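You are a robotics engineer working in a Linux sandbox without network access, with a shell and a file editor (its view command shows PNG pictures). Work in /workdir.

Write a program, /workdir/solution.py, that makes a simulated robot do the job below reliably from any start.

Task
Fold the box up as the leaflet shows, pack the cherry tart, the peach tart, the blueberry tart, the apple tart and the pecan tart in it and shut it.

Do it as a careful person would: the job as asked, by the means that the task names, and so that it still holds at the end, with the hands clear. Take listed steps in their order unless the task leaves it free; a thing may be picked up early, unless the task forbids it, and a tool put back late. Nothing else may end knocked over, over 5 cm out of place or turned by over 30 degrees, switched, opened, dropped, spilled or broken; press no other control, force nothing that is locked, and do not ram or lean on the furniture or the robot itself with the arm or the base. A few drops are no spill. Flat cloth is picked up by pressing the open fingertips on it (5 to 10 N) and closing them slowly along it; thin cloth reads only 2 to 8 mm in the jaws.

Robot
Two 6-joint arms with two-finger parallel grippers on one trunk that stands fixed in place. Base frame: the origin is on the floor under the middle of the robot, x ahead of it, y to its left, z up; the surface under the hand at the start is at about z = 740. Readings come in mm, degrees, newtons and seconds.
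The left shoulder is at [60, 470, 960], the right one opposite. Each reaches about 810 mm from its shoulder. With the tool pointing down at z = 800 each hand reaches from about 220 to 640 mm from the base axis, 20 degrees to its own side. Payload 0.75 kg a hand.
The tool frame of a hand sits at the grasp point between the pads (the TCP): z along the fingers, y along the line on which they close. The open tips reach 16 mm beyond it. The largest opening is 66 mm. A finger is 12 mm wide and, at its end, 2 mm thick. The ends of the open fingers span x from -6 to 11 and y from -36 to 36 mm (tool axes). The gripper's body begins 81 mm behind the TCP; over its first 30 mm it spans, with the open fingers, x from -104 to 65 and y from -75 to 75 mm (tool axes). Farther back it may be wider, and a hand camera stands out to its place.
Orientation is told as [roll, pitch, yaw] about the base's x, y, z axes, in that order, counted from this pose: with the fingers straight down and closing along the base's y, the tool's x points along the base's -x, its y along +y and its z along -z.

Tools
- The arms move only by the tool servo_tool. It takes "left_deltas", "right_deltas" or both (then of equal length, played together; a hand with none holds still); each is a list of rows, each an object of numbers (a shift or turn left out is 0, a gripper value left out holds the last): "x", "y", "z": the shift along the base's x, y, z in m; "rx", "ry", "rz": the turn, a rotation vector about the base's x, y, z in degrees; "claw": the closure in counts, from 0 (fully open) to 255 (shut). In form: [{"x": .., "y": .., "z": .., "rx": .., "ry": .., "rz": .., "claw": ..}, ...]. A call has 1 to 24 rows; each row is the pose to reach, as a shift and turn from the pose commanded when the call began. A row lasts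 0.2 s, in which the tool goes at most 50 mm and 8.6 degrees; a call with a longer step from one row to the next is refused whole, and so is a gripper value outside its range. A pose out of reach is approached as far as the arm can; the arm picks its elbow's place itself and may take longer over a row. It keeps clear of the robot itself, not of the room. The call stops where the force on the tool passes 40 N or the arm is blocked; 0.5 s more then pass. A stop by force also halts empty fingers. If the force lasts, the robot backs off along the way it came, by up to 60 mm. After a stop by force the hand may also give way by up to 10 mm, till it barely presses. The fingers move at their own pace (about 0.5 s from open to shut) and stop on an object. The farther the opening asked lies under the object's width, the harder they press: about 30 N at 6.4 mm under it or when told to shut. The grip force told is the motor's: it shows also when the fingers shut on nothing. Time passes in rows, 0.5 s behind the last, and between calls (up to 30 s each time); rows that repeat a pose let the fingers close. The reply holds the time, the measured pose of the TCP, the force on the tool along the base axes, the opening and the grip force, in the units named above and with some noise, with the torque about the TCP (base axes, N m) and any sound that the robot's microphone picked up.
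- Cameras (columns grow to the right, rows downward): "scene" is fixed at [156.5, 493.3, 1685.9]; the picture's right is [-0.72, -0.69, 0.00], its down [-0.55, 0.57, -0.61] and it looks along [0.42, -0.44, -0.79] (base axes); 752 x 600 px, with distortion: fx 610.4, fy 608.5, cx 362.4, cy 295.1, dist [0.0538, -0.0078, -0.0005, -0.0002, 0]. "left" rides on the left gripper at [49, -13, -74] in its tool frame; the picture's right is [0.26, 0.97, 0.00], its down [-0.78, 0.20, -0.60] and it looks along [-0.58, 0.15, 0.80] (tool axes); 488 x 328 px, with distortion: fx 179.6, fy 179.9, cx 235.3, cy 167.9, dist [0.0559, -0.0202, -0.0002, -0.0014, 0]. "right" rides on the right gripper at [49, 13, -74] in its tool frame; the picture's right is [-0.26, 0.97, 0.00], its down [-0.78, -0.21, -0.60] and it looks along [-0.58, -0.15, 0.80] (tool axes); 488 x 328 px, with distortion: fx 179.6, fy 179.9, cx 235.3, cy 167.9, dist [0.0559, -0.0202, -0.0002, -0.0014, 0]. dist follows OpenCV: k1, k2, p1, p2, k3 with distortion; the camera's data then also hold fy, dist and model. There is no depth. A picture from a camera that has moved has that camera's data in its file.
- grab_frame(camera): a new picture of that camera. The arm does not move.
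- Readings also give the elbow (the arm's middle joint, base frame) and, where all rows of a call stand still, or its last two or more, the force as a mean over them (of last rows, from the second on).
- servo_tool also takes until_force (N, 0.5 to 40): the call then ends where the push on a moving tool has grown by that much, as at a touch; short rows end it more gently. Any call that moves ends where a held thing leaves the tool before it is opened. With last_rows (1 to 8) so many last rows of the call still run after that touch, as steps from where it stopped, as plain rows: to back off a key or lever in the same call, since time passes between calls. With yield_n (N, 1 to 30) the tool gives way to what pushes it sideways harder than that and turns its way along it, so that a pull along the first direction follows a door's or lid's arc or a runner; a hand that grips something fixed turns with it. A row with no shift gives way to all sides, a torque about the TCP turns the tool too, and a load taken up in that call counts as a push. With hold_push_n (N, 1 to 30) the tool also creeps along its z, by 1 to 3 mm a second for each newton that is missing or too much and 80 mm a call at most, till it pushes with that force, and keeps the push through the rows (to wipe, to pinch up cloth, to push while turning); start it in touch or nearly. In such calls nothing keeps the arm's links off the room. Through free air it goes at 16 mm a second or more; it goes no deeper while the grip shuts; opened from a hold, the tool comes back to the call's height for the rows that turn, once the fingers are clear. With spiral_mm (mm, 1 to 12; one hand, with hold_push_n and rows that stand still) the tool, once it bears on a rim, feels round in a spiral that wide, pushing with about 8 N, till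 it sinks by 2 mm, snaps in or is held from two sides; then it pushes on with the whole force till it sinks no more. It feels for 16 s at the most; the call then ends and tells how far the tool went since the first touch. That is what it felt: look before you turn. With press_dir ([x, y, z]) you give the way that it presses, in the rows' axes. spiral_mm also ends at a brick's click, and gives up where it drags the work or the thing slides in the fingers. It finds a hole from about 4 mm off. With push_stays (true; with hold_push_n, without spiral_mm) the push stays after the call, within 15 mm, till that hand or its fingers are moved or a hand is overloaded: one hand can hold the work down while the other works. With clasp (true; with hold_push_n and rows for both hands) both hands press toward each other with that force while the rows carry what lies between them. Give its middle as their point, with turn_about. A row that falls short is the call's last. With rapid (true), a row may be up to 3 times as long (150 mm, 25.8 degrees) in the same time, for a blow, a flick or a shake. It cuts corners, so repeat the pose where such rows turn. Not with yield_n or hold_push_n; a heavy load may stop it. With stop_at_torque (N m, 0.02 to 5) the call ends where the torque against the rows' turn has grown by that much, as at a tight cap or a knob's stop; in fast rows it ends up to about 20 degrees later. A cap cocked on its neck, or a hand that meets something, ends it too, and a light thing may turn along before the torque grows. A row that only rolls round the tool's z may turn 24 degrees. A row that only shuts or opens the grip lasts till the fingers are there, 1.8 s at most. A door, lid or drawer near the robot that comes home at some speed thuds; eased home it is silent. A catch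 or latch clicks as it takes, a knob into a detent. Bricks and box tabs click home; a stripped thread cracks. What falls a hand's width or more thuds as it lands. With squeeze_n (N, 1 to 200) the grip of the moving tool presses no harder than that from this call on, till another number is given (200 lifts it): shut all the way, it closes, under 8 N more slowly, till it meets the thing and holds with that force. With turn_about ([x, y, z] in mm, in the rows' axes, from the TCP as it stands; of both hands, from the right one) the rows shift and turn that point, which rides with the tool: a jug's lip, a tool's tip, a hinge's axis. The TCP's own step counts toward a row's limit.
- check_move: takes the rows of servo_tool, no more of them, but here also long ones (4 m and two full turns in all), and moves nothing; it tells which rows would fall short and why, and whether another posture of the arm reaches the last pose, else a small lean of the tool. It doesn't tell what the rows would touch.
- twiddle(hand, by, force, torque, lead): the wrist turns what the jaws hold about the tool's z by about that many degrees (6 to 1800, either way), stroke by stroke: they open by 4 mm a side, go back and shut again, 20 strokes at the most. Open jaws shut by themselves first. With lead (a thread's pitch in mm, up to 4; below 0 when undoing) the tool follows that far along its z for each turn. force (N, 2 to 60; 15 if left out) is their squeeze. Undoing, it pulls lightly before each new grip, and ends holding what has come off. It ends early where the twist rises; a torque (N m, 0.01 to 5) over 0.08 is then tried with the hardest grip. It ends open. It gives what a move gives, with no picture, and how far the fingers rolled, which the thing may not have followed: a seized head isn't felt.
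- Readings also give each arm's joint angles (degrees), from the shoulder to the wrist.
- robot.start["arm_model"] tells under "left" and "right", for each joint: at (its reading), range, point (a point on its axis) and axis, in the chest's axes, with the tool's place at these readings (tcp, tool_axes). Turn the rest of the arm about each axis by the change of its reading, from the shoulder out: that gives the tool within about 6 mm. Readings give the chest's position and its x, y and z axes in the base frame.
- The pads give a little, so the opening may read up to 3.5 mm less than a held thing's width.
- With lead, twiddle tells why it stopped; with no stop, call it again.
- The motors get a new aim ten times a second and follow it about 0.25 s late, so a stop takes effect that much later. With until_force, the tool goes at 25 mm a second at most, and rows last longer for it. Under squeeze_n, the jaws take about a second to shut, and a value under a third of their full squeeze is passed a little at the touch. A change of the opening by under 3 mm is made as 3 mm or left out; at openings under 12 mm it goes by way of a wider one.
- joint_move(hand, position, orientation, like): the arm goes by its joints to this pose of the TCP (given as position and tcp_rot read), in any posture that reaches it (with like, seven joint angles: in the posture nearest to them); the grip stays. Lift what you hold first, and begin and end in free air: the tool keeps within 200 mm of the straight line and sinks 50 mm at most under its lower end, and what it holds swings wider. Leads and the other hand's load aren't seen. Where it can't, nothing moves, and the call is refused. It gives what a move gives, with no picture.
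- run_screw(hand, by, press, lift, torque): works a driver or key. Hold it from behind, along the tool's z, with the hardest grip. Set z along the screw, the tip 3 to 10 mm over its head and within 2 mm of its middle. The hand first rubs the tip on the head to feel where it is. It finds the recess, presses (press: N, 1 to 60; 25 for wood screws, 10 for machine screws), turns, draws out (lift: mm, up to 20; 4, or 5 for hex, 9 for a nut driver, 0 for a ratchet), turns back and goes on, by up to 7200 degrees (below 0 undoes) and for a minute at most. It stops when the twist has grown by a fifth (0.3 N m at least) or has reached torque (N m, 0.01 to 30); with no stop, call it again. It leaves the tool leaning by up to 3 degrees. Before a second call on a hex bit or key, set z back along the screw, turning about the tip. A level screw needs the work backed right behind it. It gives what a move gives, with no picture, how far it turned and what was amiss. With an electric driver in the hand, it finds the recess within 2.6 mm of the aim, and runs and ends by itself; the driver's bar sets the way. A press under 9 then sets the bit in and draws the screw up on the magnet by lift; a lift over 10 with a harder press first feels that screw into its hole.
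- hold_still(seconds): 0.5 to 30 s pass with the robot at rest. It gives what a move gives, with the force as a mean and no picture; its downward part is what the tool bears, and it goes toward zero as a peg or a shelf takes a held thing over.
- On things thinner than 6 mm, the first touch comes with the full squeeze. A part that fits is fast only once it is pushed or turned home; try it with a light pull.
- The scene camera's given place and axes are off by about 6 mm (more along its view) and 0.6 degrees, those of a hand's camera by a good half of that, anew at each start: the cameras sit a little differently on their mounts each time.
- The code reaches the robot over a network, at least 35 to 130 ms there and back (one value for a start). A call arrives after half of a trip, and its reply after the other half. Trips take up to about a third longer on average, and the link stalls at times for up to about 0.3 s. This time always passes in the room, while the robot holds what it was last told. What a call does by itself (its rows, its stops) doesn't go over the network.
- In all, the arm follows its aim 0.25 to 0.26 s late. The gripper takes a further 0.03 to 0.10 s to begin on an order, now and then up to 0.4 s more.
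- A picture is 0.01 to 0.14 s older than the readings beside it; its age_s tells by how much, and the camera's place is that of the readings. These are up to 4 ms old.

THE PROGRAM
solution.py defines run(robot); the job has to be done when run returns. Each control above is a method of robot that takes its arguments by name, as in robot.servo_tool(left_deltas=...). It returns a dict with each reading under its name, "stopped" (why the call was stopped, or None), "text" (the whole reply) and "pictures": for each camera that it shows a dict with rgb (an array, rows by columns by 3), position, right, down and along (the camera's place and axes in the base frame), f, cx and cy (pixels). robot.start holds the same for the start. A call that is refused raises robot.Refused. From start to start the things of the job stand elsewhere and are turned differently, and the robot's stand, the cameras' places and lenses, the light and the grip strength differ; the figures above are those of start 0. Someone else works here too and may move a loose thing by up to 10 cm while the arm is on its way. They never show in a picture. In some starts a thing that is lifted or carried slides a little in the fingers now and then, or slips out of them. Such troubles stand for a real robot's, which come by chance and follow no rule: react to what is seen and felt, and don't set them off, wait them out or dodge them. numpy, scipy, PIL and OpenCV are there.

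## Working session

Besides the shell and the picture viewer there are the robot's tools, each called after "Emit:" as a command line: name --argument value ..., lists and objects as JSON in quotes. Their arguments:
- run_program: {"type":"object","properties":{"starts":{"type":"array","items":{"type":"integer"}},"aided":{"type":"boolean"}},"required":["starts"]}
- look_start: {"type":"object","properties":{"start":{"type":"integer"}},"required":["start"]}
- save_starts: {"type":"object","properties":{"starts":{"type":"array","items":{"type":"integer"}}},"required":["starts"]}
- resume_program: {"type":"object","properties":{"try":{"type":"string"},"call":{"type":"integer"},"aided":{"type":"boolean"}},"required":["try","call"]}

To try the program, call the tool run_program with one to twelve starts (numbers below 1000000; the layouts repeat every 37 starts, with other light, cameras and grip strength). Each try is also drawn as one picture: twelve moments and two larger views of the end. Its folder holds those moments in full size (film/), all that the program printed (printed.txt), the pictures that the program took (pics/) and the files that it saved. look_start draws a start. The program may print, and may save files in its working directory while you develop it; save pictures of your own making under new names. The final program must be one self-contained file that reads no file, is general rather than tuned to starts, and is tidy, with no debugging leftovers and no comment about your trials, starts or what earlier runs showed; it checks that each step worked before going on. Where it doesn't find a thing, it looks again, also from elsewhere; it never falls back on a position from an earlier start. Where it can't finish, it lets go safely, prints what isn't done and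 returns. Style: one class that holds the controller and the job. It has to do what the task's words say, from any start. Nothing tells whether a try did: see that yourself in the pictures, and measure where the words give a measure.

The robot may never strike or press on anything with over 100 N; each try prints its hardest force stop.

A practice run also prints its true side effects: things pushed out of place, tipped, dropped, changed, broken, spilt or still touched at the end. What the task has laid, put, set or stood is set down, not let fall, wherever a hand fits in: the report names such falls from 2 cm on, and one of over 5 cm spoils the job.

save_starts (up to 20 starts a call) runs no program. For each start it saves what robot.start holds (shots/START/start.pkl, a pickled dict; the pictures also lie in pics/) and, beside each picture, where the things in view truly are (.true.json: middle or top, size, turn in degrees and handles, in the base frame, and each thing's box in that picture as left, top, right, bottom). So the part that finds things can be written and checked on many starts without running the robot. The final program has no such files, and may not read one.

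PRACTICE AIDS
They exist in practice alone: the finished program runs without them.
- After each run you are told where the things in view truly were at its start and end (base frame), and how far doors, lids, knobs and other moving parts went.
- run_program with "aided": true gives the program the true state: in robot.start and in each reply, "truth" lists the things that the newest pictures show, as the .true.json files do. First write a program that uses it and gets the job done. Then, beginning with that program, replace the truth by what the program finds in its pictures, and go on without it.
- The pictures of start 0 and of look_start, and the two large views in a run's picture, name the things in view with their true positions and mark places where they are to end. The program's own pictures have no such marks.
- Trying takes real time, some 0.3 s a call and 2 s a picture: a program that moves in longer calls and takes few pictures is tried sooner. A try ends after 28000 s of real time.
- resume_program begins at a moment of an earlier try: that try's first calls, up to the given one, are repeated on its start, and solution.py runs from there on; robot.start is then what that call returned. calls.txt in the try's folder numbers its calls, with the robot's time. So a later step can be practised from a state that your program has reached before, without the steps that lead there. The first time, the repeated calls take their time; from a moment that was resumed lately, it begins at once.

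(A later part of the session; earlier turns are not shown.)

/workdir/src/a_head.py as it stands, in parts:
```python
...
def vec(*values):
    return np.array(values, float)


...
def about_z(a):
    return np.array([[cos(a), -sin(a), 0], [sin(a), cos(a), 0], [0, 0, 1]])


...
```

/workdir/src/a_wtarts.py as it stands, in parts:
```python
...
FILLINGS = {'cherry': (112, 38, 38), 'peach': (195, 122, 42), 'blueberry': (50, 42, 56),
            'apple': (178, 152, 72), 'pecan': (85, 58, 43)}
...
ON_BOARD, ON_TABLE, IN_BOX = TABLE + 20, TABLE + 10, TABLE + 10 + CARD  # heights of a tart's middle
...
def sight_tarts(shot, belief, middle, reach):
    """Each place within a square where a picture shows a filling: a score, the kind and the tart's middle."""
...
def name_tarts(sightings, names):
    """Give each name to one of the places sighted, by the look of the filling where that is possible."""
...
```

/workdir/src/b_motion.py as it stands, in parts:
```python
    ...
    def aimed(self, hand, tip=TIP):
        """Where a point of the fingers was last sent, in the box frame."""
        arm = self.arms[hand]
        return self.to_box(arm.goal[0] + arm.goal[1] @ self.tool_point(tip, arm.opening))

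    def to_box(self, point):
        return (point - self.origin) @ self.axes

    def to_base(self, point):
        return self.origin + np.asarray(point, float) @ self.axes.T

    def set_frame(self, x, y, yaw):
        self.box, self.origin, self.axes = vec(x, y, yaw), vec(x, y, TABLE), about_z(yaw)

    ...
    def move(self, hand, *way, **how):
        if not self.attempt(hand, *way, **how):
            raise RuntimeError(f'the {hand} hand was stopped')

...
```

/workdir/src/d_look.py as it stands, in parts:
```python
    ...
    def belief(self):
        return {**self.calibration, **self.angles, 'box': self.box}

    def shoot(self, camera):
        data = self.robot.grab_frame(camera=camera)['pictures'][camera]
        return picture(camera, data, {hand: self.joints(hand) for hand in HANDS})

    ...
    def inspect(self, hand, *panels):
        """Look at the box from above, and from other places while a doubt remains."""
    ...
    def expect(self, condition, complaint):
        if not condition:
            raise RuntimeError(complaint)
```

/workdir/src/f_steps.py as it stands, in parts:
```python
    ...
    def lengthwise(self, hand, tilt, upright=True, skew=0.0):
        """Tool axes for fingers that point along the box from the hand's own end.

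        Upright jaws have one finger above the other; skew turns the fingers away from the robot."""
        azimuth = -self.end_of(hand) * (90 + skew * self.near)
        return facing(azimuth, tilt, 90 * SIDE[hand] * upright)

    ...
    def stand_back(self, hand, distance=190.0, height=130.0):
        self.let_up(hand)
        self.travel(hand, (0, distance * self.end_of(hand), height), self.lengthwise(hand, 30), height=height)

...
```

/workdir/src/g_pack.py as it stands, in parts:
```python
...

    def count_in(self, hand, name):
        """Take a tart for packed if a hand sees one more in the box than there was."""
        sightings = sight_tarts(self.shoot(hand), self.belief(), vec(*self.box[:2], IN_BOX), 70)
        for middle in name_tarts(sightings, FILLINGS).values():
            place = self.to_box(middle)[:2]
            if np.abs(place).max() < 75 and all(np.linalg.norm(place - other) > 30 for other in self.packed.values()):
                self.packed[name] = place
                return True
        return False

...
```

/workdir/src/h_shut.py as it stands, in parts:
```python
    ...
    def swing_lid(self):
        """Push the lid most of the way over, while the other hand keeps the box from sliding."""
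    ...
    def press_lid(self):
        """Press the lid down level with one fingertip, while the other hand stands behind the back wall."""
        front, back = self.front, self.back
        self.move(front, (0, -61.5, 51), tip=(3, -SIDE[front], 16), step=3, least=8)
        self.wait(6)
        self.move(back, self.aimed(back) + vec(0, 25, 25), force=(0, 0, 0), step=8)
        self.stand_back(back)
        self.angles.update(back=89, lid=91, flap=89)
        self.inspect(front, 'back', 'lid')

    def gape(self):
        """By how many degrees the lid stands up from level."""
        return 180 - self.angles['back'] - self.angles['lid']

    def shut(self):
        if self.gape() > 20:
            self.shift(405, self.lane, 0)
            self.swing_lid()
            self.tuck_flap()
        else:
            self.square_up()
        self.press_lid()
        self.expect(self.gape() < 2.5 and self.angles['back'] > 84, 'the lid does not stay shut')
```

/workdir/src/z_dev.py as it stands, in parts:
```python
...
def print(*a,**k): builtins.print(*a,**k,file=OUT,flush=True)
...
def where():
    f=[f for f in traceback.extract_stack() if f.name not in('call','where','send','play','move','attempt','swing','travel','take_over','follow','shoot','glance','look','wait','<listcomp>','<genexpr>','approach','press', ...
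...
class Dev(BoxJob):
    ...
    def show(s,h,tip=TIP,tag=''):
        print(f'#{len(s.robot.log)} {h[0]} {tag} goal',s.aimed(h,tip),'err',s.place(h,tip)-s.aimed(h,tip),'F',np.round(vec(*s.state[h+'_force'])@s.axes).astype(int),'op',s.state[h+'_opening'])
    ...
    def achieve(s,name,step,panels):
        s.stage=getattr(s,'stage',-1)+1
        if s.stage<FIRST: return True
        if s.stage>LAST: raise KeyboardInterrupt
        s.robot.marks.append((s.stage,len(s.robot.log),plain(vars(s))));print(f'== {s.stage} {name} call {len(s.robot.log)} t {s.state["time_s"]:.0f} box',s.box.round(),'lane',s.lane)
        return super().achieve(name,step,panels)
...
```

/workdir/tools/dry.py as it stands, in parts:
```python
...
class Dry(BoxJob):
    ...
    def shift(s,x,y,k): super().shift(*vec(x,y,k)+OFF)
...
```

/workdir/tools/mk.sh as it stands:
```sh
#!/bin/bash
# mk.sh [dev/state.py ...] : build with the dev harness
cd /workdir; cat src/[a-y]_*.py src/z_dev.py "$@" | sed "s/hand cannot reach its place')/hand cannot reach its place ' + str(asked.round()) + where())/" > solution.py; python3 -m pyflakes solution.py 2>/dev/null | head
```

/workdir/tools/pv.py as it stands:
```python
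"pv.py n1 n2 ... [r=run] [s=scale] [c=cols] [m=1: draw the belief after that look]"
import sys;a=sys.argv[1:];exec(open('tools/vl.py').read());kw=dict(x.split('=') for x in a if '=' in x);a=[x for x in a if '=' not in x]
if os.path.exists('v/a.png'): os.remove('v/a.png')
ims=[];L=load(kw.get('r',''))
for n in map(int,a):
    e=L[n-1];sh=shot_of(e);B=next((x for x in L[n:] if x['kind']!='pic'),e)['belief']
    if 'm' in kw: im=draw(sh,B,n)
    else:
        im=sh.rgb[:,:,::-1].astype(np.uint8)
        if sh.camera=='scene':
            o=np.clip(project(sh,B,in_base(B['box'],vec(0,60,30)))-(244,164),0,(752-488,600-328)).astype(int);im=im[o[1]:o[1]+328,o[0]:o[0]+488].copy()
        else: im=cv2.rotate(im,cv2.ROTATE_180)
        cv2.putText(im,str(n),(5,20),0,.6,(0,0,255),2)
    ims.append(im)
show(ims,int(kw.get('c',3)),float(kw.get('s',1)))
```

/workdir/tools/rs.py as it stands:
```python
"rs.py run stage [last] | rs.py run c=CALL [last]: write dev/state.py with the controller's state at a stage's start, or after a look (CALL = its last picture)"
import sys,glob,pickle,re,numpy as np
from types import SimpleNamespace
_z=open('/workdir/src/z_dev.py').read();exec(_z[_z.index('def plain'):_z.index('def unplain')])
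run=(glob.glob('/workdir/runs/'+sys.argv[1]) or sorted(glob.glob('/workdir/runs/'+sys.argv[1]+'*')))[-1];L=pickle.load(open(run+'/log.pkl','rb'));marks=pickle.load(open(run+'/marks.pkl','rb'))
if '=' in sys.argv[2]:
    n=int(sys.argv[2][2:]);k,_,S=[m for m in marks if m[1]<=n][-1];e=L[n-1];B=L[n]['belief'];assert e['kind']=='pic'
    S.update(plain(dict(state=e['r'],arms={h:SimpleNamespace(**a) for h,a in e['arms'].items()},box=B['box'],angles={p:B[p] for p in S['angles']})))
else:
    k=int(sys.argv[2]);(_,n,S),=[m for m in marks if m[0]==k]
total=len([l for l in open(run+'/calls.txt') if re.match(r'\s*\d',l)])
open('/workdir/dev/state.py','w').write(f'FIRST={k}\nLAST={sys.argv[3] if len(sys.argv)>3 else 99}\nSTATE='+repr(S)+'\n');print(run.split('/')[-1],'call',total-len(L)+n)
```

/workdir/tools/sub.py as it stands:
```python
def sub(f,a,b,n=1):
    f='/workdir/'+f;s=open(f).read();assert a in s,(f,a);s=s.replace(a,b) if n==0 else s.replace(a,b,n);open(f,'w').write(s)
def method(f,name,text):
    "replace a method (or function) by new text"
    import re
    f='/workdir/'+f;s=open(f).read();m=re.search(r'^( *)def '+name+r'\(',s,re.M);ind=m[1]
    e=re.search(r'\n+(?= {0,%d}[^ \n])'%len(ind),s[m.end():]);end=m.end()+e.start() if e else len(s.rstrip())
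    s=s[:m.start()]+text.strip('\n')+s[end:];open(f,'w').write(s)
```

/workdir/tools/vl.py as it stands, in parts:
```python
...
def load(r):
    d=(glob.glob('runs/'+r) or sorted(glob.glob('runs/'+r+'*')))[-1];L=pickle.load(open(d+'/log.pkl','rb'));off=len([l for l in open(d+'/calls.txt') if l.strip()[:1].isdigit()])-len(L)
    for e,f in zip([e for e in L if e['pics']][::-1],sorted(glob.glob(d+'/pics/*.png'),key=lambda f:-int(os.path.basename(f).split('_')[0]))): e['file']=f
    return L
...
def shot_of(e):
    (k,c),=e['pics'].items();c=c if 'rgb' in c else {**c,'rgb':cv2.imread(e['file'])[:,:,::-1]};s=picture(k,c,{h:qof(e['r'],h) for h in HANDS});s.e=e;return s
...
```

```bash
cd /workdir; sed -n 140,430p src/f_steps.py; cat > dev/x1.py <<'E'
def experiment(s):
    s.served=[];s.stage=15;real=s.tuck_flap;n=[0]
    def tuck():
        n[0]+=1
        if n[0]>1: return real()
        old=s.play;k=[0]
        def play(rows,**o):
            if where().startswith('tuck_flap') or 'tuck_flap' in [f.name for f in traceback.extract_stack()][-2:]:
                pass
            return old(rows,**o)
        box=s.box.copy();g=s.glance
        def glance(hand,*p,**kw):
            r=g(hand,*p,**kw);s.set_frame(*s.to_base((0,-22,0))[:2],s.box[2]);return r
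        s.glance=glance
        try: real()
        finally: del s.glance
    s.tuck_flap=tuck
    s.achieve('shut',s.shut,('back','lid','flap'));s.achieve('withdraw',s.withdraw,None)
E
python3 tools/rs.py 068_start255 16; tools/mk.sh dev/state.py dev/x1.py
```

```text
            if self.angles[ear] > 5:
                self.move(hand, spot + vec(0, -12, 20), self.lengthwise(hand, 30), low)
                self.move(hand, spot + vec((0, -7, 6), (0, -4, 2), (0, 5, 2), (0, 12, 5)), tip=low, step=3)
                return low
        raise RuntimeError('an ear cannot be picked up')

    def start_side(self, k):
        """Raise a side by its front ear until it stays a little up."""
        hand, side, ear = self.front, ('side', k), ('front ear', k)
        low = self.lift_ear(k)
        bend = 56 if k == self.near else 50
        R = self.lengthwise(hand, 90 - bend) @ about_y(-10 * k * self.near)
        turns = np.arange(0, 51, 5)
        grips = [on_panel(ear, {side: a, ear: bend}, 118 * k, -135) for a in turns]
        axes = np.array([folded(side, {side: a})[0] @ R for a in turns])
        self.move(hand, [on_panel(ear, {ear: a}, 118 * k, -130, 0) for a in (15, 30, 40)], tip=low, step=6)
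        self.move(hand, grips[0], R, GRASP, opening=0, step=5)
        self.move(hand, grips[1:], axes[1:], GRASP, step=5)
        self.wait(2)
        self.move(hand, grips[-1], tip=GRASP, opening=40, least=3)
        self.move(hand, grips[-1] - 45 * axes[-1][:, 2] + 20 * Z, tip=GRASP, step=12)
        self.angles.update({side: 22, ear: 30})

    def flatten_ear(self, k):
        """Press a front ear back, as it would land on the front wall when its side goes over."""
        hand, side, ear = self.front, ('side', k), ('front ear', k)
        spot = on_panel(ear, {side: self.angles[side] - 3}, 103 * k, -140, CARD)
        self.travel(hand, spot + vec(0, 10, 45), self.lengthwise(hand, 25), opening=0, height=70)
        self.move(hand, [spot + vec(0, 3, 15), spot], step=5)
        self.move(hand, spot, force=(0, 0, -3), least=3)
        self.let_up(hand)
        self.angles.update({side: 15, ear: 10})
        self.look(hand, side, ear)

    def overfold_side(self, k):
        """Push a side far over and keep it there, so that it springs back to upright."""
        hand, side, inward = self.front, ('side', k), -k * X
        R, outer = about_y(4 * k) @ self.lengthwise(hand, 25, upright=False), (8, -k, 16)

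        def rim(a):
            return np.maximum(on_panel(side, {side: a}, 139.8 * k, -65, 0) + vec(-k, 0, -12), (-200, -200, 2))

        def face(a):
            return on_panel(side, {side: a}, 127 * k, -65, 0)

        start = self.angles[side]
        self.approach(hand, rim(start) - 7 * inward, R, outer, WIDE, height=70)
        self.move(hand, rim(start), tip=outer, force=1.5 * inward, step=2)
        self.move(hand, [rim(a) for a in np.linspace(start + 4, max(75, start + 8), 9)], tip=outer, step=2.5)
        self.move(hand, [face(a) for a in np.linspace(90, 145, 7)], tip=outer, step=1.6,
                  force=9 * (inward * sin(150) + Z * cos(150)))
        self.wait(12)
        self.move(hand, [face(a) for a in range(140, 89, -10)] + [(106 * k, -65, 42), (108 * k, -65, 80)],
                  tip=outer, force=(0, 0, 0), step=10)
        self.angles.update({side: 90, ('front ear', k): -20, ('back ear', k): -25})
        self.look(hand, side, ('front ear', k), ('back ear', k))

    def fold_side(self, k):
        side, ear = ('side', k), ('front ear', k)
        self.shift(412 if k == self.near else 378, self.lane, 4)
        if self.angles[side] < 10:
            self.hold(self.back, x=55 * k)
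            self.start_side(k)
        for attempt in range(2):
            if self.angles[side] < 40 and self.angles[ear] > 15:
                self.flatten_ear(k)
        if 10 <= self.angles[side] < 80:
            self.hold(self.back)
            self.overfold_side(k)
        self.expect(self.angles[side] >= 80, 'a side does not stand')

    def fold_ear(self, hand, k):
        """Sweep an ear in with one finger and keep it there past the right angle."""
        end, other = self.end_of(hand), HANDS[hand == 'left']
        ear, outer = ('front ear' if end < 0 else 'back ear', k), (3, k * end, 16)
        R = self.lengthwise(hand, 42 if k != self.near and end > 0 else 32, upright=False)

        def spot(a, r=40.0):
            return vec(k * (94 - r * sin(a)), end * (93.5 + r * cos(a)), 16)

        turns = np.linspace(-30, 140, 12)
        self.shift(392, self.lane, 1)
        if not np.any(self.arms[other].force):
            self.stand_back(hand)
            self.hold(other, 10)
        self.approach(hand, spot(-55, 44), about_y(2 * k) @ R, outer, WIDE, height=70)
        self.move(hand, [spot(a) for a in turns], np.array([about_y(k * min(2, 12 - a / 6)) @ R for a in turns]),
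                  outer, np.interp(turns, (30, 90), (WIDE, 30)), step=8)
        self.wait(5)
        self.move(hand, [spot(120), spot(100), spot(80), spot(72) + 60 * Z], tip=outer, step=15)
        self.angles[ear] = 87
        self.look(hand, ear)
        self.expect(self.angles[ear] > 76, 'an ear does not stay in')

    def raise_front(self):
        hand = self.front
        low = self.slip_beneath(hand, 20 * self.near, -196.8)
        turns = np.arange(10, 91, 10)
        arc = [on_panel('inner', {'front': a, 'top': a / 12, 'inner': a / 12}, (20 - a / 5) * self.near, -177, 0)
               for a in turns]
        self.move(hand, arc, np.array([self.lengthwise(hand, max(42 - a / 4, 28)) for a in turns]), low, step=8)
        self.wait(3)
        self.move(hand, [(0, -135, 85), (0, -160, 125)], tip=low, step=12)
        self.angles.update(front=50, top=1, inner=1)
        self.inspect(hand, 'front', 'inner')
        self.expect(self.angles['front'] > 35, 'the front wall does not stay up')

    def roll_front(self):
        """Roll the inner wall over the ears with the upper finger, while the lower one backs the front wall."""
        hand = self.front
        high, low = (3, -SIDE[hand], 16), (3, SIDE[hand], 16)
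        if self.angles['top'] + self.angles['inner'] < 45:
            turns, reaches = np.linspace(26, 159, 12), np.full(12, -189)
            self.move(hand, [(0, -190, 125), (0, -185, 65)], self.lengthwise(hand, 28), high, 24, step=20)
            self.move(hand, [(0, -150, 72), (0, -125, 81), (0, -100, 86)], tip=high, step=8)
        else:
            turns, reaches = np.linspace(110, 159, 5), np.linspace(-180, -187, 5)
            self.travel(hand, (0, -140, 34), self.lengthwise(hand, 58), low, WIDE, height=110)
            self.move(hand, (0, -100, 34), tip=low, force=3 * Y, step=6)
            self.move(hand, (0, -100, 32), self.lengthwise(hand, 22), low, 42, step=4)
        tilts = np.interp(turns, (90, 150), (28, -20))
        arc = np.array([on_panel('inner', {'front': 90, 'top': min(0.8 * a, 95), 'inner': a - min(0.8 * a, 95)},
                                 0, y, 0) for a, y in zip(turns, reaches)])
        gapes = np.where(tilts > 0, (arc[:, 1] + 99) / cos(tilts),
                         (arc[:, 1] + 99) * cos(tilts) + (arc[:, 2] - 50) * sin(tilts))
        self.attempt(hand, arc, np.array([self.lengthwise(hand, t) for t in tilts]), high, np.maximum(gapes, 24),
                     force=(0, -1, -3), step=5)
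        self.lock_front()
        self.release(hand, np.clip(self.state[hand + '_opening'] + 20, 40, WIDE))
        self.move(hand, (0, -92, 64), step=15)
        self.check_front()

    def lock_front(self):
        """Pinch the rolled wall and work its inner layer down until the tabs click."""
        hand, self.clicked = self.front, False
        for push in (10, 14, 18):
            # Jaws that lean back lift the wall as they close, so that its tabs slide over the floor.
            self.attempt(hand, (0, -88, 18), self.lengthwise(hand, -20), (3, -SIDE[hand], 16), 19, (0, 0, 0),
                         step=1.5, least=8, squeeze_n=25)
            self.attempt(hand, self.aimed(hand), opening=0, least=6, squeeze_n=13)
            self.attempt(hand, (0, -93, 25), self.lengthwise(hand, -3), step=3)
            self.attempt(hand, (0, -93, 21), force=(0, 0, -push), step=1, least=6)
            if self.clicked or self.state[hand + '_opening'] > 14:
                return
            self.release(hand, 24)

    def seat_front(self):
        """Press the rolled wall down, so that its tabs go home."""
        hand = self.front
        self.travel(hand, (0, -89, 60), self.lengthwise(hand, 4, upright=False), opening=0)
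        self.attempt(hand, (0, -89, 51.5), step=3)
        self.attempt(hand, (0, -89, 51.5), force=(0, 0, -24), least=10)
        self.let_up(hand)
        self.check_front()

    def check_front(self):
        """See how the rolled wall stands.  Its narrow top cannot be made out, but goes with the rest."""
        self.angles.update(front=89, top=87, inner=92)
        self.inspect(self.front, 'front', 'inner')
        if self.angles['front'] < 80:
            self.angles.update(top=45, inner=60)
            self.inspect(self.front, 'front', 'inner')

    def fold_front(self):
        def rolled():
            return self.angles['front'] > 80 and self.angles['top'] + self.angles['inner'] > 160

        if self.angles['front'] < 35:
            self.shift(392, self.lane, 1)
            self.raise_front()
        if not np.any(self.arms[self.back].force):
            self.hold(self.back, looking=False)
        if not rolled():
            self.roll_front()
        if rolled():
            self.seat_front()
        self.expect(rolled(), 'the front wall does not lock')
        self.angles.update(top=87, inner=92)

    def wing_grip(self, k, angles):
        """Place and axes for a pinch on the front end of a wing."""
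        wing = ('wing', k)
        flat = facing(-90 - 21 * k, 90, 90 * SIDE[self.back] * k * self.near)
        return on_panel(wing, angles, 117 * k, 299), folded(wing, angles)[0] @ flat

    def follow(self, hand, poses, **how):
        self.move(hand, [pose[0] for pose in poses], np.array([pose[1] for pose in poses]), GRASP, **how)

    def raise_back(self):
        """Lift the lid by its near wing and stand the back wall up.  The wing stays in the fingers."""
        hand, k = self.back, self.near
        low = self.slip_beneath(hand, 110 * k, 312.6)
        self.move(hand, [on_panel(('wing', k), {'back': 0.6 * a, 'lid': 0.4 * a}, 112 * k, 290, 0)
                         for a in range(8, 41, 8)], tip=low, step=10)
        self.follow(hand, [self.wing_grip(k, {'back': 32, 'lid': 18})], opening=0, step=6)
        self.follow(hand, [self.wing_grip(k, {'back': 32 + 58 * t, 'lid': 18 - 15 * t})
                           for t in np.linspace(0.1, 1, 10)], step=12)
        self.wait(6)
        self.follow(hand, [self.wing_grip(k, {'back': a, 'lid': 0}) for a in (80, 70, 60)], step=15)
        self.angles.update(back=60, lid=0)

    def turn_wing(self, k):
        """Turn a pinched wing over, lower the lid and let go."""
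        hand, wing = self.back, ('wing', k)
        start = vec(self.angles['back'], self.angles['lid'], 0)
        self.follow(hand, [self.wing_grip(k, dict(zip(('back', 'lid', wing), angles)))
                           for angles in np.linspace(start, (60, 0, 130), 14)[1:]], step=12)
        self.wait(4)
        back = [self.wing_grip(k, {'back': 60 - 15 * t, 'lid': -6 * t, wing: 130 - 45 * t})
                for t in np.linspace(0.2, 1, 5)]
        self.follow(hand, back, step=12)
        self.move(hand, back[-1][0], tip=GRASP, opening=44, least=3)
        self.move(hand, back[-1][0] - 100 * back[-1][1][:, 2], tip=GRASP, step=15)
        self.angles.update({wing: 75, 'back': 36, 'lid': -1})
        self.look(hand, 'back', 'lid', wing)

    def squeeze_wing(self, k):
        """Squeeze a wing down on the lid between the jaws, so that it springs back to just past upright."""
        hand, wing = self.back, ('wing', k)
        roll = -SIDE[hand]
        under, rest = (3, -roll, 16), dict(self.angles)
        lifted = {'back': rest['back'] + 8, 'lid': rest['lid'] + 6}

        def pose(angles, lean, y=292.0, below=1.0):
            return (on_panel('lid', angles, 63.5 * k, y, -below),
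                    folded(wing, {**angles, wing: 180 - lean})[0] @ facing(-90, 90, 90 * roll))

        def follow(poses, **how):
            self.move(hand, [p[0] for p in poses], np.array([p[1] for p in poses]), under, **how)

        leans, gapes = (50, 35, 15, 0, 0), (64, 48, 35, 25, 13)
        self.swing(hand, *pose(rest, 65, 400, 28), under, WIDE)
        follow([pose(rest, 65, below=28), pose(lifted, 65, below=5)], step=15)
        follow([pose(lifted, lean) for lean in leans], opening=gapes, step=5)
        self.wait(7)
        follow([pose(lifted, lean) for lean in leans[-2::-1]] + [pose(rest, 55, below=28)],
               opening=(*gapes[-2::-1], WIDE), step=12)
        follow([pose(rest, 55, 400, 28)], step=20)
        self.angles.update({wing: 91, 'lid': max(rest['lid'], 3)})
        self.inspect(hand, 'back', 'lid', wing)

    def take(self, hand, grip):
        """Come along the fingers to a grip on a panel that stands free, and pinch it."""
        def line_up():
            point, R = grip()
            self.travel(hand, point - 75 * R[:, 2], R, GRASP, WIDE, height=point[2] + 75)

        line_up()
        if not self.glance(hand, 'back', 'lid'):
            self.inspect(hand, 'back', 'lid')
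            line_up()
        point, R = grip()
        self.follow(hand, [(point - 45 * R[:, 2], R), (point, R)], step=15)
        self.move(hand, point, tip=GRASP, opening=0, least=4)

    def fold_wing(self, k):
        wing = ('wing', k)
        self.shift(*(400, self.lane, 8) if k == self.near else (365, 0, 0))
        if self.angles['back'] < 15:
            self.raise_back()
            self.turn_wing(k)
        elif not np.any(self.arms[self.front].force):
            self.hold(self.front)
        if self.angles[wing] < 55:
            self.take(self.back, lambda: self.wing_grip(k, self.angles))
            self.turn_wing(k)
        for attempt in range(2):
            if 55 <= self.angles[wing] < 86:
                self.squeeze_wing(k)
        self.expect(self.angles[wing] > 83, 'a wing does not stand')

    def fold_flap(self):
        hand = self.back

        def grip(angles):
            return on_panel('flap', angles, 0, 360), folded('flap', angles)[0] @ self.lengthwise(hand, 90)

        if not np.any(self.arms[self.front].force):
            self.hold(self.front)
        self.take(hand, lambda: grip(self.angles))
        poses = [grip({**self.angles, 'flap': a}) for a in np.linspace(self.angles['flap'] + 10, 100, 10)]
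        self.follow(hand, poses, step=12)
        self.wait(3)
        self.follow(hand, poses[-2:4:-1], step=15)
        self.move(hand, poses[5][0], tip=GRASP, opening=40, least=3)
        self.move(hand, poses[5][0] - 60 * poses[5][1][:, 2], tip=GRASP, step=15)
        self.angles['flap'] = 55
        self.look(hand, 'back', 'lid', 'flap')
        self.expect(self.angles['flap'] > 42, 'the flap does not stay bent')
068_start255 call 626
```

Emit:
resume_program --try "068_start255" --call 626 --aided true

```text
start 255: the program crashed; ended at 1158 s after 37 calls; force stops 0; side effects: none; picture: runs/073_start255/film.png
truly, at the start (base frame, mm): box middle [365.0, 39.0, 741.0], turned -157.0 degrees; cherry tart middle [373.0, -398.0, 760.0], turned -101.0 degrees; box inside top [365.0, 37.0, 743.0], turned -157.0 degrees; peach tart middle [461.0, -420.0, 760.0], turned -61.0 degrees; blueberry tart middle [550.0, -434.0, 760.0], turned -21.0 degrees; apple tart middle [439.0, 451.0, 760.0], turned 63.0 degrees; pecan tart middle [516.0, 505.0, 760.0], turned 103.0 degrees; box front wall middle [318.0, 150.0, 741.0], turned to -0.0 degrees (shut 90.0, open 0.0); box wall top middle [307.0, 175.0, 741.0], turned to -0.0 degrees (shut 90.0, open 0.0); box inner wall middle [297.0, 200.0, 741.0], turned to 0.0 degrees (shut 90.0, open 0.0); box right front ear middle [211.0, 107.0, 741.0], turned to -0.0 degrees (shut 90.0, open 0.0); box left front ear middle [424.0, 196.0, 741.0], turned to -0.0 degrees (shut 90.0, open 0.0); box right side middle [258.0, -6.0, 741.0], turned to 0.0 degrees (shut 90.0, open 0.0); box left side middle [471.0, 83.0, 741.0], turned to 0.0 degrees (shut 90.0, open 0.0); box right back ear middle [305.0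, -117.0, 741.0], turned to 0.0 degrees (shut 90.0, open 0.0); box right lid wing middle [360.0, -223.0, 741.0], turned to 0.0 degrees (shut 90.0, open 0.0)
truly, at the end (base frame, mm): box inside top [402.0, 49.0, 743.0], turned -177.0 degrees; cooling board middle [461.0, -417.0, 745.0], turned -101.0 degrees; box wall top middle [397.0, 144.0, 790.0], turned to 86.1 degrees (shut 90.0, open 0.0); box front wall middle [397.0, 147.0, 766.0], turned to 89.4 degrees (shut 90.0, open 0.0); box inner wall middle [397.0, 140.0, 766.0], turned to 93.0 degrees (shut 90.0, open 0.0); cooling board middle [478.0, 487.0, 745.0], turned -57.0 degrees; box lid flap middle [397.0, 135.0, 763.0], turned to 85.2 degrees (shut 90.0, open 0.0); box lid middle [402.0, 43.0, 786.0], turned to 94.5 degrees (shut 90.0, open 0.0); box back wall middle [406.0, -47.0, 766.0], turned to 87.5 degrees (shut 90.0, open 0.0); box right side middle [310.0, 46.0, 766.0], turned to 89.6 degrees (shut 90.0, open 0.0); box right lid wing middle [316.0, 41.0, 767.0], turned to 93.1 degrees (shut 90.0, open 0.0); box left side middle [493.0, 55.0, 766.0], turned to 89.9 degrees (shut 90.0, open 0.0)
truly, parts that move: box front wall turns from 90 (shut) to 0 (open) degrees: -0 at the start, -0 to 89.4 on the way, 89.4 at the end; box wall top turns from 90 (shut) to 0 (open) degrees: -0 at the start, -0 to 86.1 on the way, 86.1 at the end; box inner wall turns from 90 (shut) to 0 (open) degrees: 0 at the start, 0 to 93.9 on the way, 93 at the end; box right front ear turns from 90 (shut) to 0 (open) degrees: -0 at the start, -0 to 89.8 on the way, 89.8 at the end; box left front ear turns from 90 (shut) to 0 (open) degrees: -0 at the start, -0 to -0 on the way, -0 at the end; box right side turns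 from 90 (shut) to 0 (open) degrees: 0 at the start, 0 to 89.6 on the way, 89.6 at the end; box left side turns from 90 (shut) to 0 (open) degrees: 0 at the start, 0 to 89.9 on the way, 89.9 at the end; box right back ear turns from 90 (shut) to 0 (open) degrees: 0 at the start, 0 to 90.1 on the way, 89.5 at the end
Traceback (most recent call last):
  File "solution.py", line 1700, in run
    print('time',j.state['time_s'],'calls',len(r.log));pickle.dump(r.log,open('log.pkl','wb'));pickle.dump(r.marks,open('marks.pkl','wb'))
                                                                                               ~~~~~~~~~~~^^^^^^^^^^^^^^^^^^^^^^^^^^^^^^^^
AttributeError: Can't get local object 'experiment.<locals>.tuck'
```

```bash
cd /workdir && cut -c1-200 runs/073_start255/out.txt; sed -i 's/        s.tuck_flap=tuck/XX/' dev/x1.py; cat > dev/x1.py <<'E'
def experiment(s):
    s.served=[];s.stage=15
    s.shift(405,s.lane,0);s.swing_lid()
    g=Dev.glance
    def glance(s,hand,*p,**kw):
        r=g(s,hand,*p,**kw);s.set_frame(*s.to_base((0,-22,0))[:2],s.box[2]);return r
    n=[0]
    def step():
        n[0]+=1
        if n[0]>1: return s.shut()
        s.move(s.back,s.aimed(s.back)+vec(0,15,25),step=10);s.move(s.back,(0,150,230),step=20)
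        s.angles.update(back=89,lid=91,flap=89);s.inspect(s.front,'back','lid')
        s.expect(s.gape()<2.5,'the lid does not stay shut')
    s.achieve('shut',step,('back','lid','flap'));s.achieve('withdraw',s.withdraw,None)
E
tools/mk.sh dev/state.py dev/x1.py
```

```text
== 16 shut call 0 t 1083 box [403.  20. 180.] lane 20
[11 l tuck_flap] 0.93  was(-4 4 -1) true(-1 -3 1) lid=62/59
[27 l inspect] 0.88  was(1 -1 -1) true(-2 -6 1) back=90/88 lid=92/94
== 17 withdraw call 28 t 1144 box [400.  45. 182.] lane 20
time 1158.2 calls 37
```

Emit:
resume_program --try "068_start255" --call 626 --aided true

```text
start 255: the program ran to its end; ended at 1126 s after 23 calls; force stops 0; side effects: none; picture: runs/074_start255/film.png
truly, at the start (base frame, mm): box middle [365.0, 39.0, 741.0], turned -157.0 degrees; cherry tart middle [373.0, -398.0, 760.0], turned -101.0 degrees; box inside top [365.0, 37.0, 743.0], turned -157.0 degrees; peach tart middle [461.0, -420.0, 760.0], turned -61.0 degrees; blueberry tart middle [550.0, -434.0, 760.0], turned -21.0 degrees; apple tart middle [439.0, 451.0, 760.0], turned 63.0 degrees; pecan tart middle [516.0, 505.0, 760.0], turned 103.0 degrees; box front wall middle [318.0, 150.0, 741.0], turned to -0.0 degrees (shut 90.0, open 0.0); box wall top middle [307.0, 175.0, 741.0], turned to -0.0 degrees (shut 90.0, open 0.0); box inner wall middle [297.0, 200.0, 741.0], turned to 0.0 degrees (shut 90.0, open 0.0); box right front ear middle [211.0, 107.0, 741.0], turned to -0.0 degrees (shut 90.0, open 0.0); box left front ear middle [424.0, 196.0, 741.0], turned to -0.0 degrees (shut 90.0, open 0.0); box right side middle [258.0, -6.0, 741.0], turned to 0.0 degrees (shut 90.0, open 0.0); box left side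 middle [471.0, 83.0, 741.0], turned to 0.0 degrees (shut 90.0, open 0.0); box right back ear middle [305.0, -117.0, 741.0], turned to 0.0 degrees (shut 90.0, open 0.0); box right lid wing middle [360.0, -223.0, 741.0], turned to 0.0 degrees (shut 90.0, open 0.0)
truly, at the end (base frame, mm): box middle [400.0, 27.0, 741.0], turned -178.0 degrees; cherry tart middle [397.0, 27.0, 753.0], turned -83.0 degrees; box inside top [400.0, 25.0, 743.0], turned -178.0 degrees; peach tart middle [437.0, -21.0, 753.0], turned 23.0 degrees; blueberry tart middle [359.0, -23.0, 753.0], turned 66.0 degrees; apple tart middle [436.0, 80.0, 753.0], turned -24.0 degrees; pecan tart middle [357.0, 77.0, 753.0], turned 11.0 degrees; box lid flap middle [405.0, -158.0, 962.0], turned to 55.6 degrees (shut 90.0, open 0.0); box lid middle [404.0, -137.0, 861.0], turned to 24.8 degrees (shut 90.0, open 0.0); box right lid wing middle [318.0, -122.0, 870.0], turned to 93.4 degrees (shut 90.0, open 0.0); box left lid wing middle [490.0, -118.0, 870.0], turned to 92.7 degrees (shut 90.0, open 0.0); cooling board middle [461.0, -417.0, 745.0], turned -101.0 degrees; box wall top middle [397.0, 120.0, 790.0], turned to 85.2 degrees (shut 90.0, open 0.0); cooling board middle [478.0, 487.0, 745.0], turned -57.0 degrees; box front wall middle [397.0, 124.0, 766.0], turned to 89.4 degrees (shut 90.0, open 0.0); box inner wall middle [397.0, 116.0, 766.0], turned to 93.9 degrees (shut 90.0, open 0.0)
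truly, parts that move: box front wall turns from 90 (shut) to 0 (open) degrees: -0 at the start, -0 to 89.4 on the way, 89.4 at the end; box wall top turns from 90 (shut) to 0 (open) degrees: -0 at the start, -0 to 85.2 on the way, 85.2 at the end; box inner wall turns from 90 (shut) to 0 (open) degrees: 0 at the start, 0 to 93.9 on the way, 93.9 at the end; box right front ear turns from 90 (shut) to 0 (open) degrees: -0 at the start, -0 to 89.8 on the way, 89.8 at the end; box left front ear turns from 90 (shut) to 0 (open) degrees: -0 at the start, -0 to -0 on the way, -0 at the end; box right side turns from 90 (shut) to 0 (open) degrees: 0 at the start, 0 to 88.9 on the way, 88.9 at the end; box left side turns from 90 (shut) to 0 (open) degrees: 0 at the start, 0 to 89.9 on the way, 89.9 at the end; box right back ear turns from 90 (shut) to 0 (open) degrees: 0 at the start, 0 to 87.6 on the way, 87.6 at the end
```

```bash
cd /workdir && cut -c1-200 runs/074_start255/out.txt; python3 - <<'E'
exec(open('tools/vl.py').read())
L=load('074');print([(i+1,e['where'],list(e['pics'])[0]) for i,e in enumerate(L) if e['pics']])
E
python3 tools/pv.py 13 14 r=074 m=1 s=1.5 c=2
```

```text
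== 16 shut call 8 t 1104 box [403.  20. 180.] lane 20
[13 l inspect] 0.88  was(-4 2 -1) true(-1 -5 1) back=101 lid=78/28 flap=89/55
== 17 withdraw call 14 t 1112 box [399.  21. 181.] lane 20
time 1126.1 calls 23
[(13, 'inspect:925', 'left'), (14, 'inspect:925', 'scene')]
```

View /workdir/v/a.png

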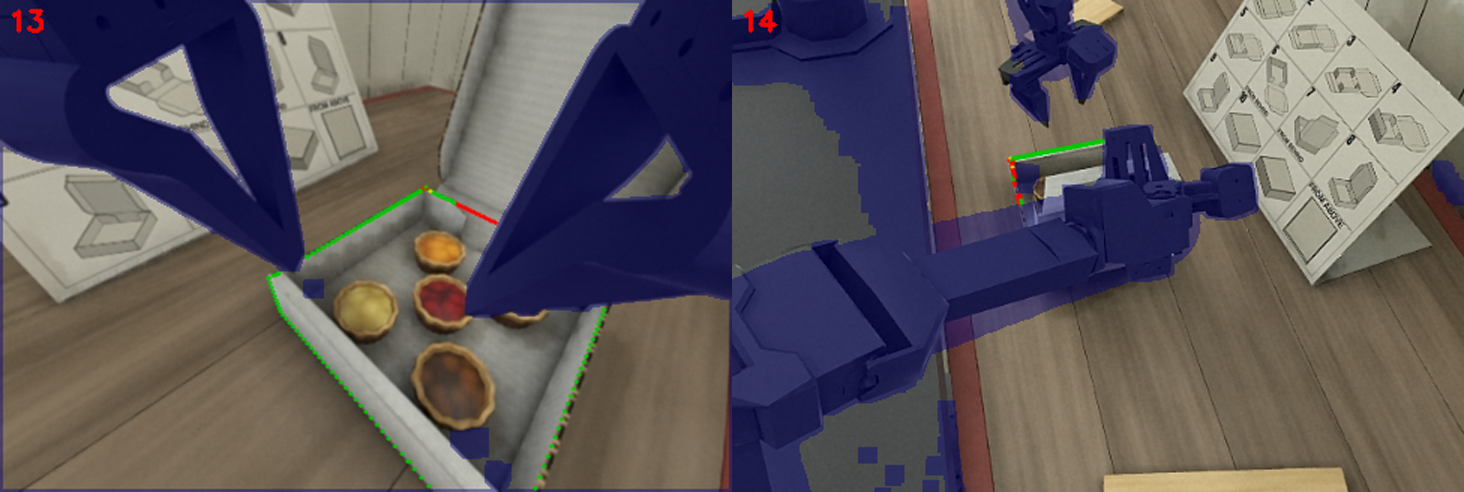

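```bash
cd /workdir && python3 - <<'E'
exec(open('tools/sub.py').read())
method('src/g_pack.py','count_in','''    def seen_in_box(self, hand):
        """The places in the box at which a hand sees a tart."""
        sightings = sight_tarts(self.shoot(hand), self.belief(), vec(*self.box[:2], IN_BOX), 70)
        places = [self.to_box(middle)[:2] for middle in name_tarts(sightings, FILLINGS).values()]
        return [place for place in places if np.abs(place).max() < 75]

    def count_in(self, hand, name):
        """Take a tart for packed if a hand sees one more in the box than there was."""
        for place in self.seen_in_box(hand):
            if all(np.linalg.norm(place - other) > 30 for other in self.packed.values()):
                self.packed[name] = place
                return True
        return False
''')
sub('src/h_shut.py',"""        self.stand_back(back)
        self.angles.update(back=89, lid=91, flap=89)
        self.inspect(front, 'back', 'lid')
""","""        self.stand_back(back, 230)

    def check_lid(self):
        \"\"\"See how the lid stands.  The walls' edges look the same with it wide open, but then the tarts show.\"\"\"
        self.angles.update(back=89, lid=91, flap=89)
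        try:
            self.inspect(self.front, 'back', 'lid')
        finally:
            if self.seen_in_box(self.front):
                self.angles.update(back=52, lid=35, flap=60)
""")
sub('src/h_shut.py',"        self.press_lid()\n","        self.press_lid()\n        self.check_lid()\n")
E
cat > dev/x1.py <<'E'
def experiment(s):
    s.served=[];s.stage=15;g=Dev.glance;n=[0]
    def glance(s,hand,*p,**kw):
        r=g(s,hand,*p,**kw)
        if p==('lid',) and not n[0]: n[0]=1;s.set_frame(*s.to_base((0,35,0))[:2],s.box[2])
        return r
    Dev.glance=glance
    s.achieve('shut',s.shut,('back','lid','flap'));s.achieve('withdraw',s.withdraw,None)
E
tools/mk.sh dev/state.py dev/x1.py
```

```text
(no output)
```

Emit:
resume_program --try "068_start255" --call 626 --aided true

```text
start 255: the program ran to its end; ended at 1160 s after 38 calls; force stops 0; side effects: none; picture: runs/075_start255/film.png
truly, at the start (base frame, mm): box middle [365.0, 39.0, 741.0], turned -157.0 degrees; cherry tart middle [373.0, -398.0, 760.0], turned -101.0 degrees; box inside top [365.0, 37.0, 743.0], turned -157.0 degrees; peach tart middle [461.0, -420.0, 760.0], turned -61.0 degrees; blueberry tart middle [550.0, -434.0, 760.0], turned -21.0 degrees; apple tart middle [439.0, 451.0, 760.0], turned 63.0 degrees; pecan tart middle [516.0, 505.0, 760.0], turned 103.0 degrees; box front wall middle [318.0, 150.0, 741.0], turned to -0.0 degrees (shut 90.0, open 0.0); box wall top middle [307.0, 175.0, 741.0], turned to -0.0 degrees (shut 90.0, open 0.0); box inner wall middle [297.0, 200.0, 741.0], turned to 0.0 degrees (shut 90.0, open 0.0); box right front ear middle [211.0, 107.0, 741.0], turned to -0.0 degrees (shut 90.0, open 0.0); box left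 front ear middle [424.0, 196.0, 741.0], turned to -0.0 degrees (shut 90.0, open 0.0); box right side middle [258.0, -6.0, 741.0], turned to 0.0 degrees (shut 90.0, open 0.0); box left side middle [471.0, 83.0, 741.0], turned to 0.0 degrees (shut 90.0, open 0.0); box right back ear middle [305.0, -117.0, 741.0], turned to 0.0 degrees (shut 90.0, open 0.0); box right lid wing middle [360.0, -223.0, 741.0], turned to 0.0 degrees (shut 90.0, open 0.0)
truly, at the end (base frame, mm): box inside top [396.0, -7.0, 743.0], turned -178.0 degrees; cooling board middle [461.0, -417.0, 745.0], turned -101.0 degrees; cooling board middle [478.0, 487.0, 745.0], turned -57.0 degrees; box back wall middle [400.0, -103.0, 766.0], turned to 87.5 degrees (shut 90.0, open 0.0); box wall top middle [392.0, 88.0, 790.0], turned to 85.5 degrees (shut 90.0, open 0.0); box front wall middle [392.0, 91.0, 766.0], turned to 89.4 degrees (shut 90.0, open 0.0); box inner wall middle [392.0, 84.0, 766.0], turned to 93.7 degrees (shut 90.0, open 0.0); box lid flap middle [393.0, 80.0, 763.0], turned to 85.2 degrees (shut 90.0, open 0.0); box lid middle [396.0, -13.0, 786.0], turned to 94.5 degrees (shut 90.0, open 0.0); box right lid wing middle [310.0, -13.0, 767.0], turned to 92.7 degrees (shut 90.0, open 0.0); box right side middle [304.0, -9.0, 766.0], turned to 89.6 degrees (shut 90.0, open 0.0); box left lid wing middle [482.0, -7.0, 767.0], turned to 92.1 degrees (shut 90.0, open 0.0); box left side middle [487.0, -2.0, 766.0], turned to 89.9 degrees (shut 90.0, open 0.0)
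truly, parts that move: box front wall turns from 90 (shut) to 0 (open) degrees: -0 at the start, -0 to 89.4 on the way, 89.4 at the end; box wall top turns from 90 (shut) to 0 (open) degrees: -0 at the start, -0 to 85.5 on the way, 85.5 at the end; box inner wall turns from 90 (shut) to 0 (open) degrees: 0 at the start, 0 to 93.9 on the way, 93.7 at the end; box right front ear turns from 90 (shut) to 0 (open) degrees: -0 at the start, -0 to 89.8 on the way, 89.8 at the end; box left front ear turns from 90 (shut) to 0 (open) degrees: -0 at the start, -0 to -0 on the way, -0 at the end; box right side turns from 90 (shut) to 0 (open) degrees: 0 at the start, 0 to 89.6 on the way, 89.6 at the end; box left side turns from 90 (shut) to 0 (open) degrees: 0 at the start, 0 to 89.9 on the way, 89.9 at the end; box right back ear turns from 90 (shut) to 0 (open) degrees: 0 at the start, 0 to 90.1 on the way, 89.5 at the end
```

```bash
cd /workdir && cut -c1-200 runs/075_start255/out.txt; cat > dev/x1.py <<'E'
def experiment(s):
    s.served=[];s.stage=15;t=Dev.tuck_flap;p=Dev.press_lid;n=[0]
    def tuck(s):
        n[0]+=1
        if n[0]>1: return t(s)
        s.move(s.front,[(0,-165,60),(0,-165,130)],step=25);s.move(s.front,(0,-130,110),s.lengthwise(s.front,3),opening=60)
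        s.move(s.back,s.aimed(s.back)+vec(0,15,25),step=10);s.move(s.back,[(0,120,200),(0,230,200)],step=12);s.stand_back(s.back,230)
    def press(s):
        if n[0]>1: p(s)
    Dev.tuck_flap=tuck;Dev.press_lid=press
    s.achieve('shut',s.shut,('back','lid','flap'));s.achieve('withdraw',s.withdraw,None)
E
tools/mk.sh dev/state.py dev/x1.py
```

```text
== 16 shut call 0 t 1083 box [403.  20. 180.] lane 20
[11 l tuck_flap] 0.94  was(-4 4 -1) true(-1 -3 1) lid=62/59
[27 l inspect] 0.89  was(-6 1 -1) true(-3 -5 1) back=90 lid=91/94
== 17 withdraw call 29 t 1145 box [394. -11. 182.] lane 20
time 1159.6 calls 38
```

Emit:
resume_program --try "068_start255" --call 626 --aided true

```text
start 255: the program ran to its end; ended at 1214 s after 65 calls; force stops 0; side effects: none; picture: runs/076_start255/film.png
truly, at the start (base frame, mm): box middle [365.0, 39.0, 741.0], turned -157.0 degrees; cherry tart middle [373.0, -398.0, 760.0], turned -101.0 degrees; box inside top [365.0, 37.0, 743.0], turned -157.0 degrees; peach tart middle [461.0, -420.0, 760.0], turned -61.0 degrees; blueberry tart middle [550.0, -434.0, 760.0], turned -21.0 degrees; apple tart middle [439.0, 451.0, 760.0], turned 63.0 degrees; pecan tart middle [516.0, 505.0, 760.0], turned 103.0 degrees; box front wall middle [318.0, 150.0, 741.0], turned to -0.0 degrees (shut 90.0, open 0.0); box wall top middle [307.0, 175.0, 741.0], turned to -0.0 degrees (shut 90.0, open 0.0); box inner wall middle [297.0, 200.0, 741.0], turned to 0.0 degrees (shut 90.0, open 0.0); box right front ear middle [211.0, 107.0, 741.0], turned to -0.0 degrees (shut 90.0, open 0.0); box left front ear middle [424.0, 196.0, 741.0], turned to -0.0 degrees (shut 90.0, open 0.0); box right side middle [258.0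, -6.0, 741.0], turned to 0.0 degrees (shut 90.0, open 0.0); box left side middle [471.0, 83.0, 741.0], turned to 0.0 degrees (shut 90.0, open 0.0); box right back ear middle [305.0, -117.0, 741.0], turned to 0.0 degrees (shut 90.0, open 0.0); box right lid wing middle [360.0, -223.0, 741.0], turned to 0.0 degrees (shut 90.0, open 0.0)
truly, at the end (base frame, mm): box inside top [398.0, 28.0, 743.0], turned -178.0 degrees; cooling board middle [461.0, -417.0, 745.0], turned -101.0 degrees; box wall top middle [396.0, 123.0, 790.0], turned to 85.3 degrees (shut 90.0, open 0.0); cooling board middle [478.0, 487.0, 745.0], turned -57.0 degrees; box front wall middle [396.0, 126.0, 766.0], turned to 89.4 degrees (shut 90.0, open 0.0); box inner wall middle [396.0, 119.0, 766.0], turned to 93.8 degrees (shut 90.0, open 0.0); box lid flap middle [396.0, 115.0, 764.0], turned to 85.3 degrees (shut 90.0, open 0.0); box back wall middle [401.0, -68.0, 766.0], turned to 87.5 degrees (shut 90.0, open 0.0); box lid middle [399.0, 22.0, 786.0], turned to 94.4 degrees (shut 90.0, open 0.0); box right side middle [307.0, 27.0, 766.0], turned to 89.5 degrees (shut 90.0, open 0.0); box right lid wing middle [313.0, 22.0, 768.0], turned to 93.3 degrees (shut 90.0, open 0.0); box left side middle [490.0, 32.0, 766.0], turned to 89.9 degrees (shut 90.0, open 0.0)
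truly, parts that move: box front wall turns from 90 (shut) to 0 (open) degrees: -0 at the start, -0 to 89.4 on the way, 89.4 at the end; box wall top turns from 90 (shut) to 0 (open) degrees: -0 at the start, -0 to 85.3 on the way, 85.3 at the end; box inner wall turns from 90 (shut) to 0 (open) degrees: 0 at the start, 0 to 93.9 on the way, 93.8 at the end; box right front ear turns from 90 (shut) to 0 (open) degrees: -0 at the start, -0 to 90.9 on the way, 89.6 at the end; box left front ear turns from 90 (shut) to 0 (open) degrees: -0 at the start, -0 to -0 on the way, -0 at the end; box right side turns from 90 (shut) to 0 (open) degrees: 0 at the start, 0 to 89.5 on the way, 89.5 at the end; box left side turns from 90 (shut) to 0 (open) degrees: 0 at the start, 0 to 89.9 on the way, 89.9 at the end; box right back ear turns from 90 (shut) to 0 (open) degrees: 0 at the start, 0 to 90 on the way, 89.5 at the end
```

```bash
cd /workdir; cut -c1-200 runs/076_start255/out.txt; python3 - <<'E'
exec(open('tools/vl.py').read())
# does seen_in_box raise a false alarm on shut boxes?
n=0
for d in sorted(glob.glob('runs/06[478]_*')):
    L=load(d[5:]);M=pickle.load(open(d+'/marks.pkl','rb'))
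    if M[-1][0]!=17: continue
    i=M[-1][1]-2;e=L[i]
    if not e['pics'] or 'scene' in e['pics']: continue
    B=L[i+2]['belief'];s=sight_tarts(shot_of(e),B,vec(*B['box'][:2],IN_BOX),70);n+=1
    if s: print(d,[(round(x[0],2),x[1],((x[2]-vec(*B['box'][:2],0))@about_z(B['box'][2])).round()) for x in s])
print(n,'shut boxes checked')
E
```

```text
== 16 shut call 0 t 1083 box [403.  20. 180.] lane 20
[16 l inspect] 0.83  was(-4 2 -1) true(-1 -5 1) back=101/38 lid=78/28 flap=89/56
   EXPECT shut:1561
Trying to shut: the lid does not stay shut.
[26 r inspect] 0.78  was(0 1 0) true(-1 -5 1) back=36 lid=31/28 flap=54/56
[37 l tuck_flap] 0.91  was(-1 1 -0) true(-1 -3 1) lid=63/60
[53 l inspect] 0.87  was(-2 0 -0) true(-2 -5 0) back=90 lid=92/94
== 17 withdraw call 55 t 1198 box [397.  24. 181.] lane 20
time 1214.0 calls 65
30 shut boxes checked
```

```bash
cd /workdir && cp -r src old/src5 && tools/mk.sh && python3 tools/dry.py 1 9
```

```text
1 [140, 100] inspect:gap=11 fold_wing:gap=13
9 [-50, -20] 
```

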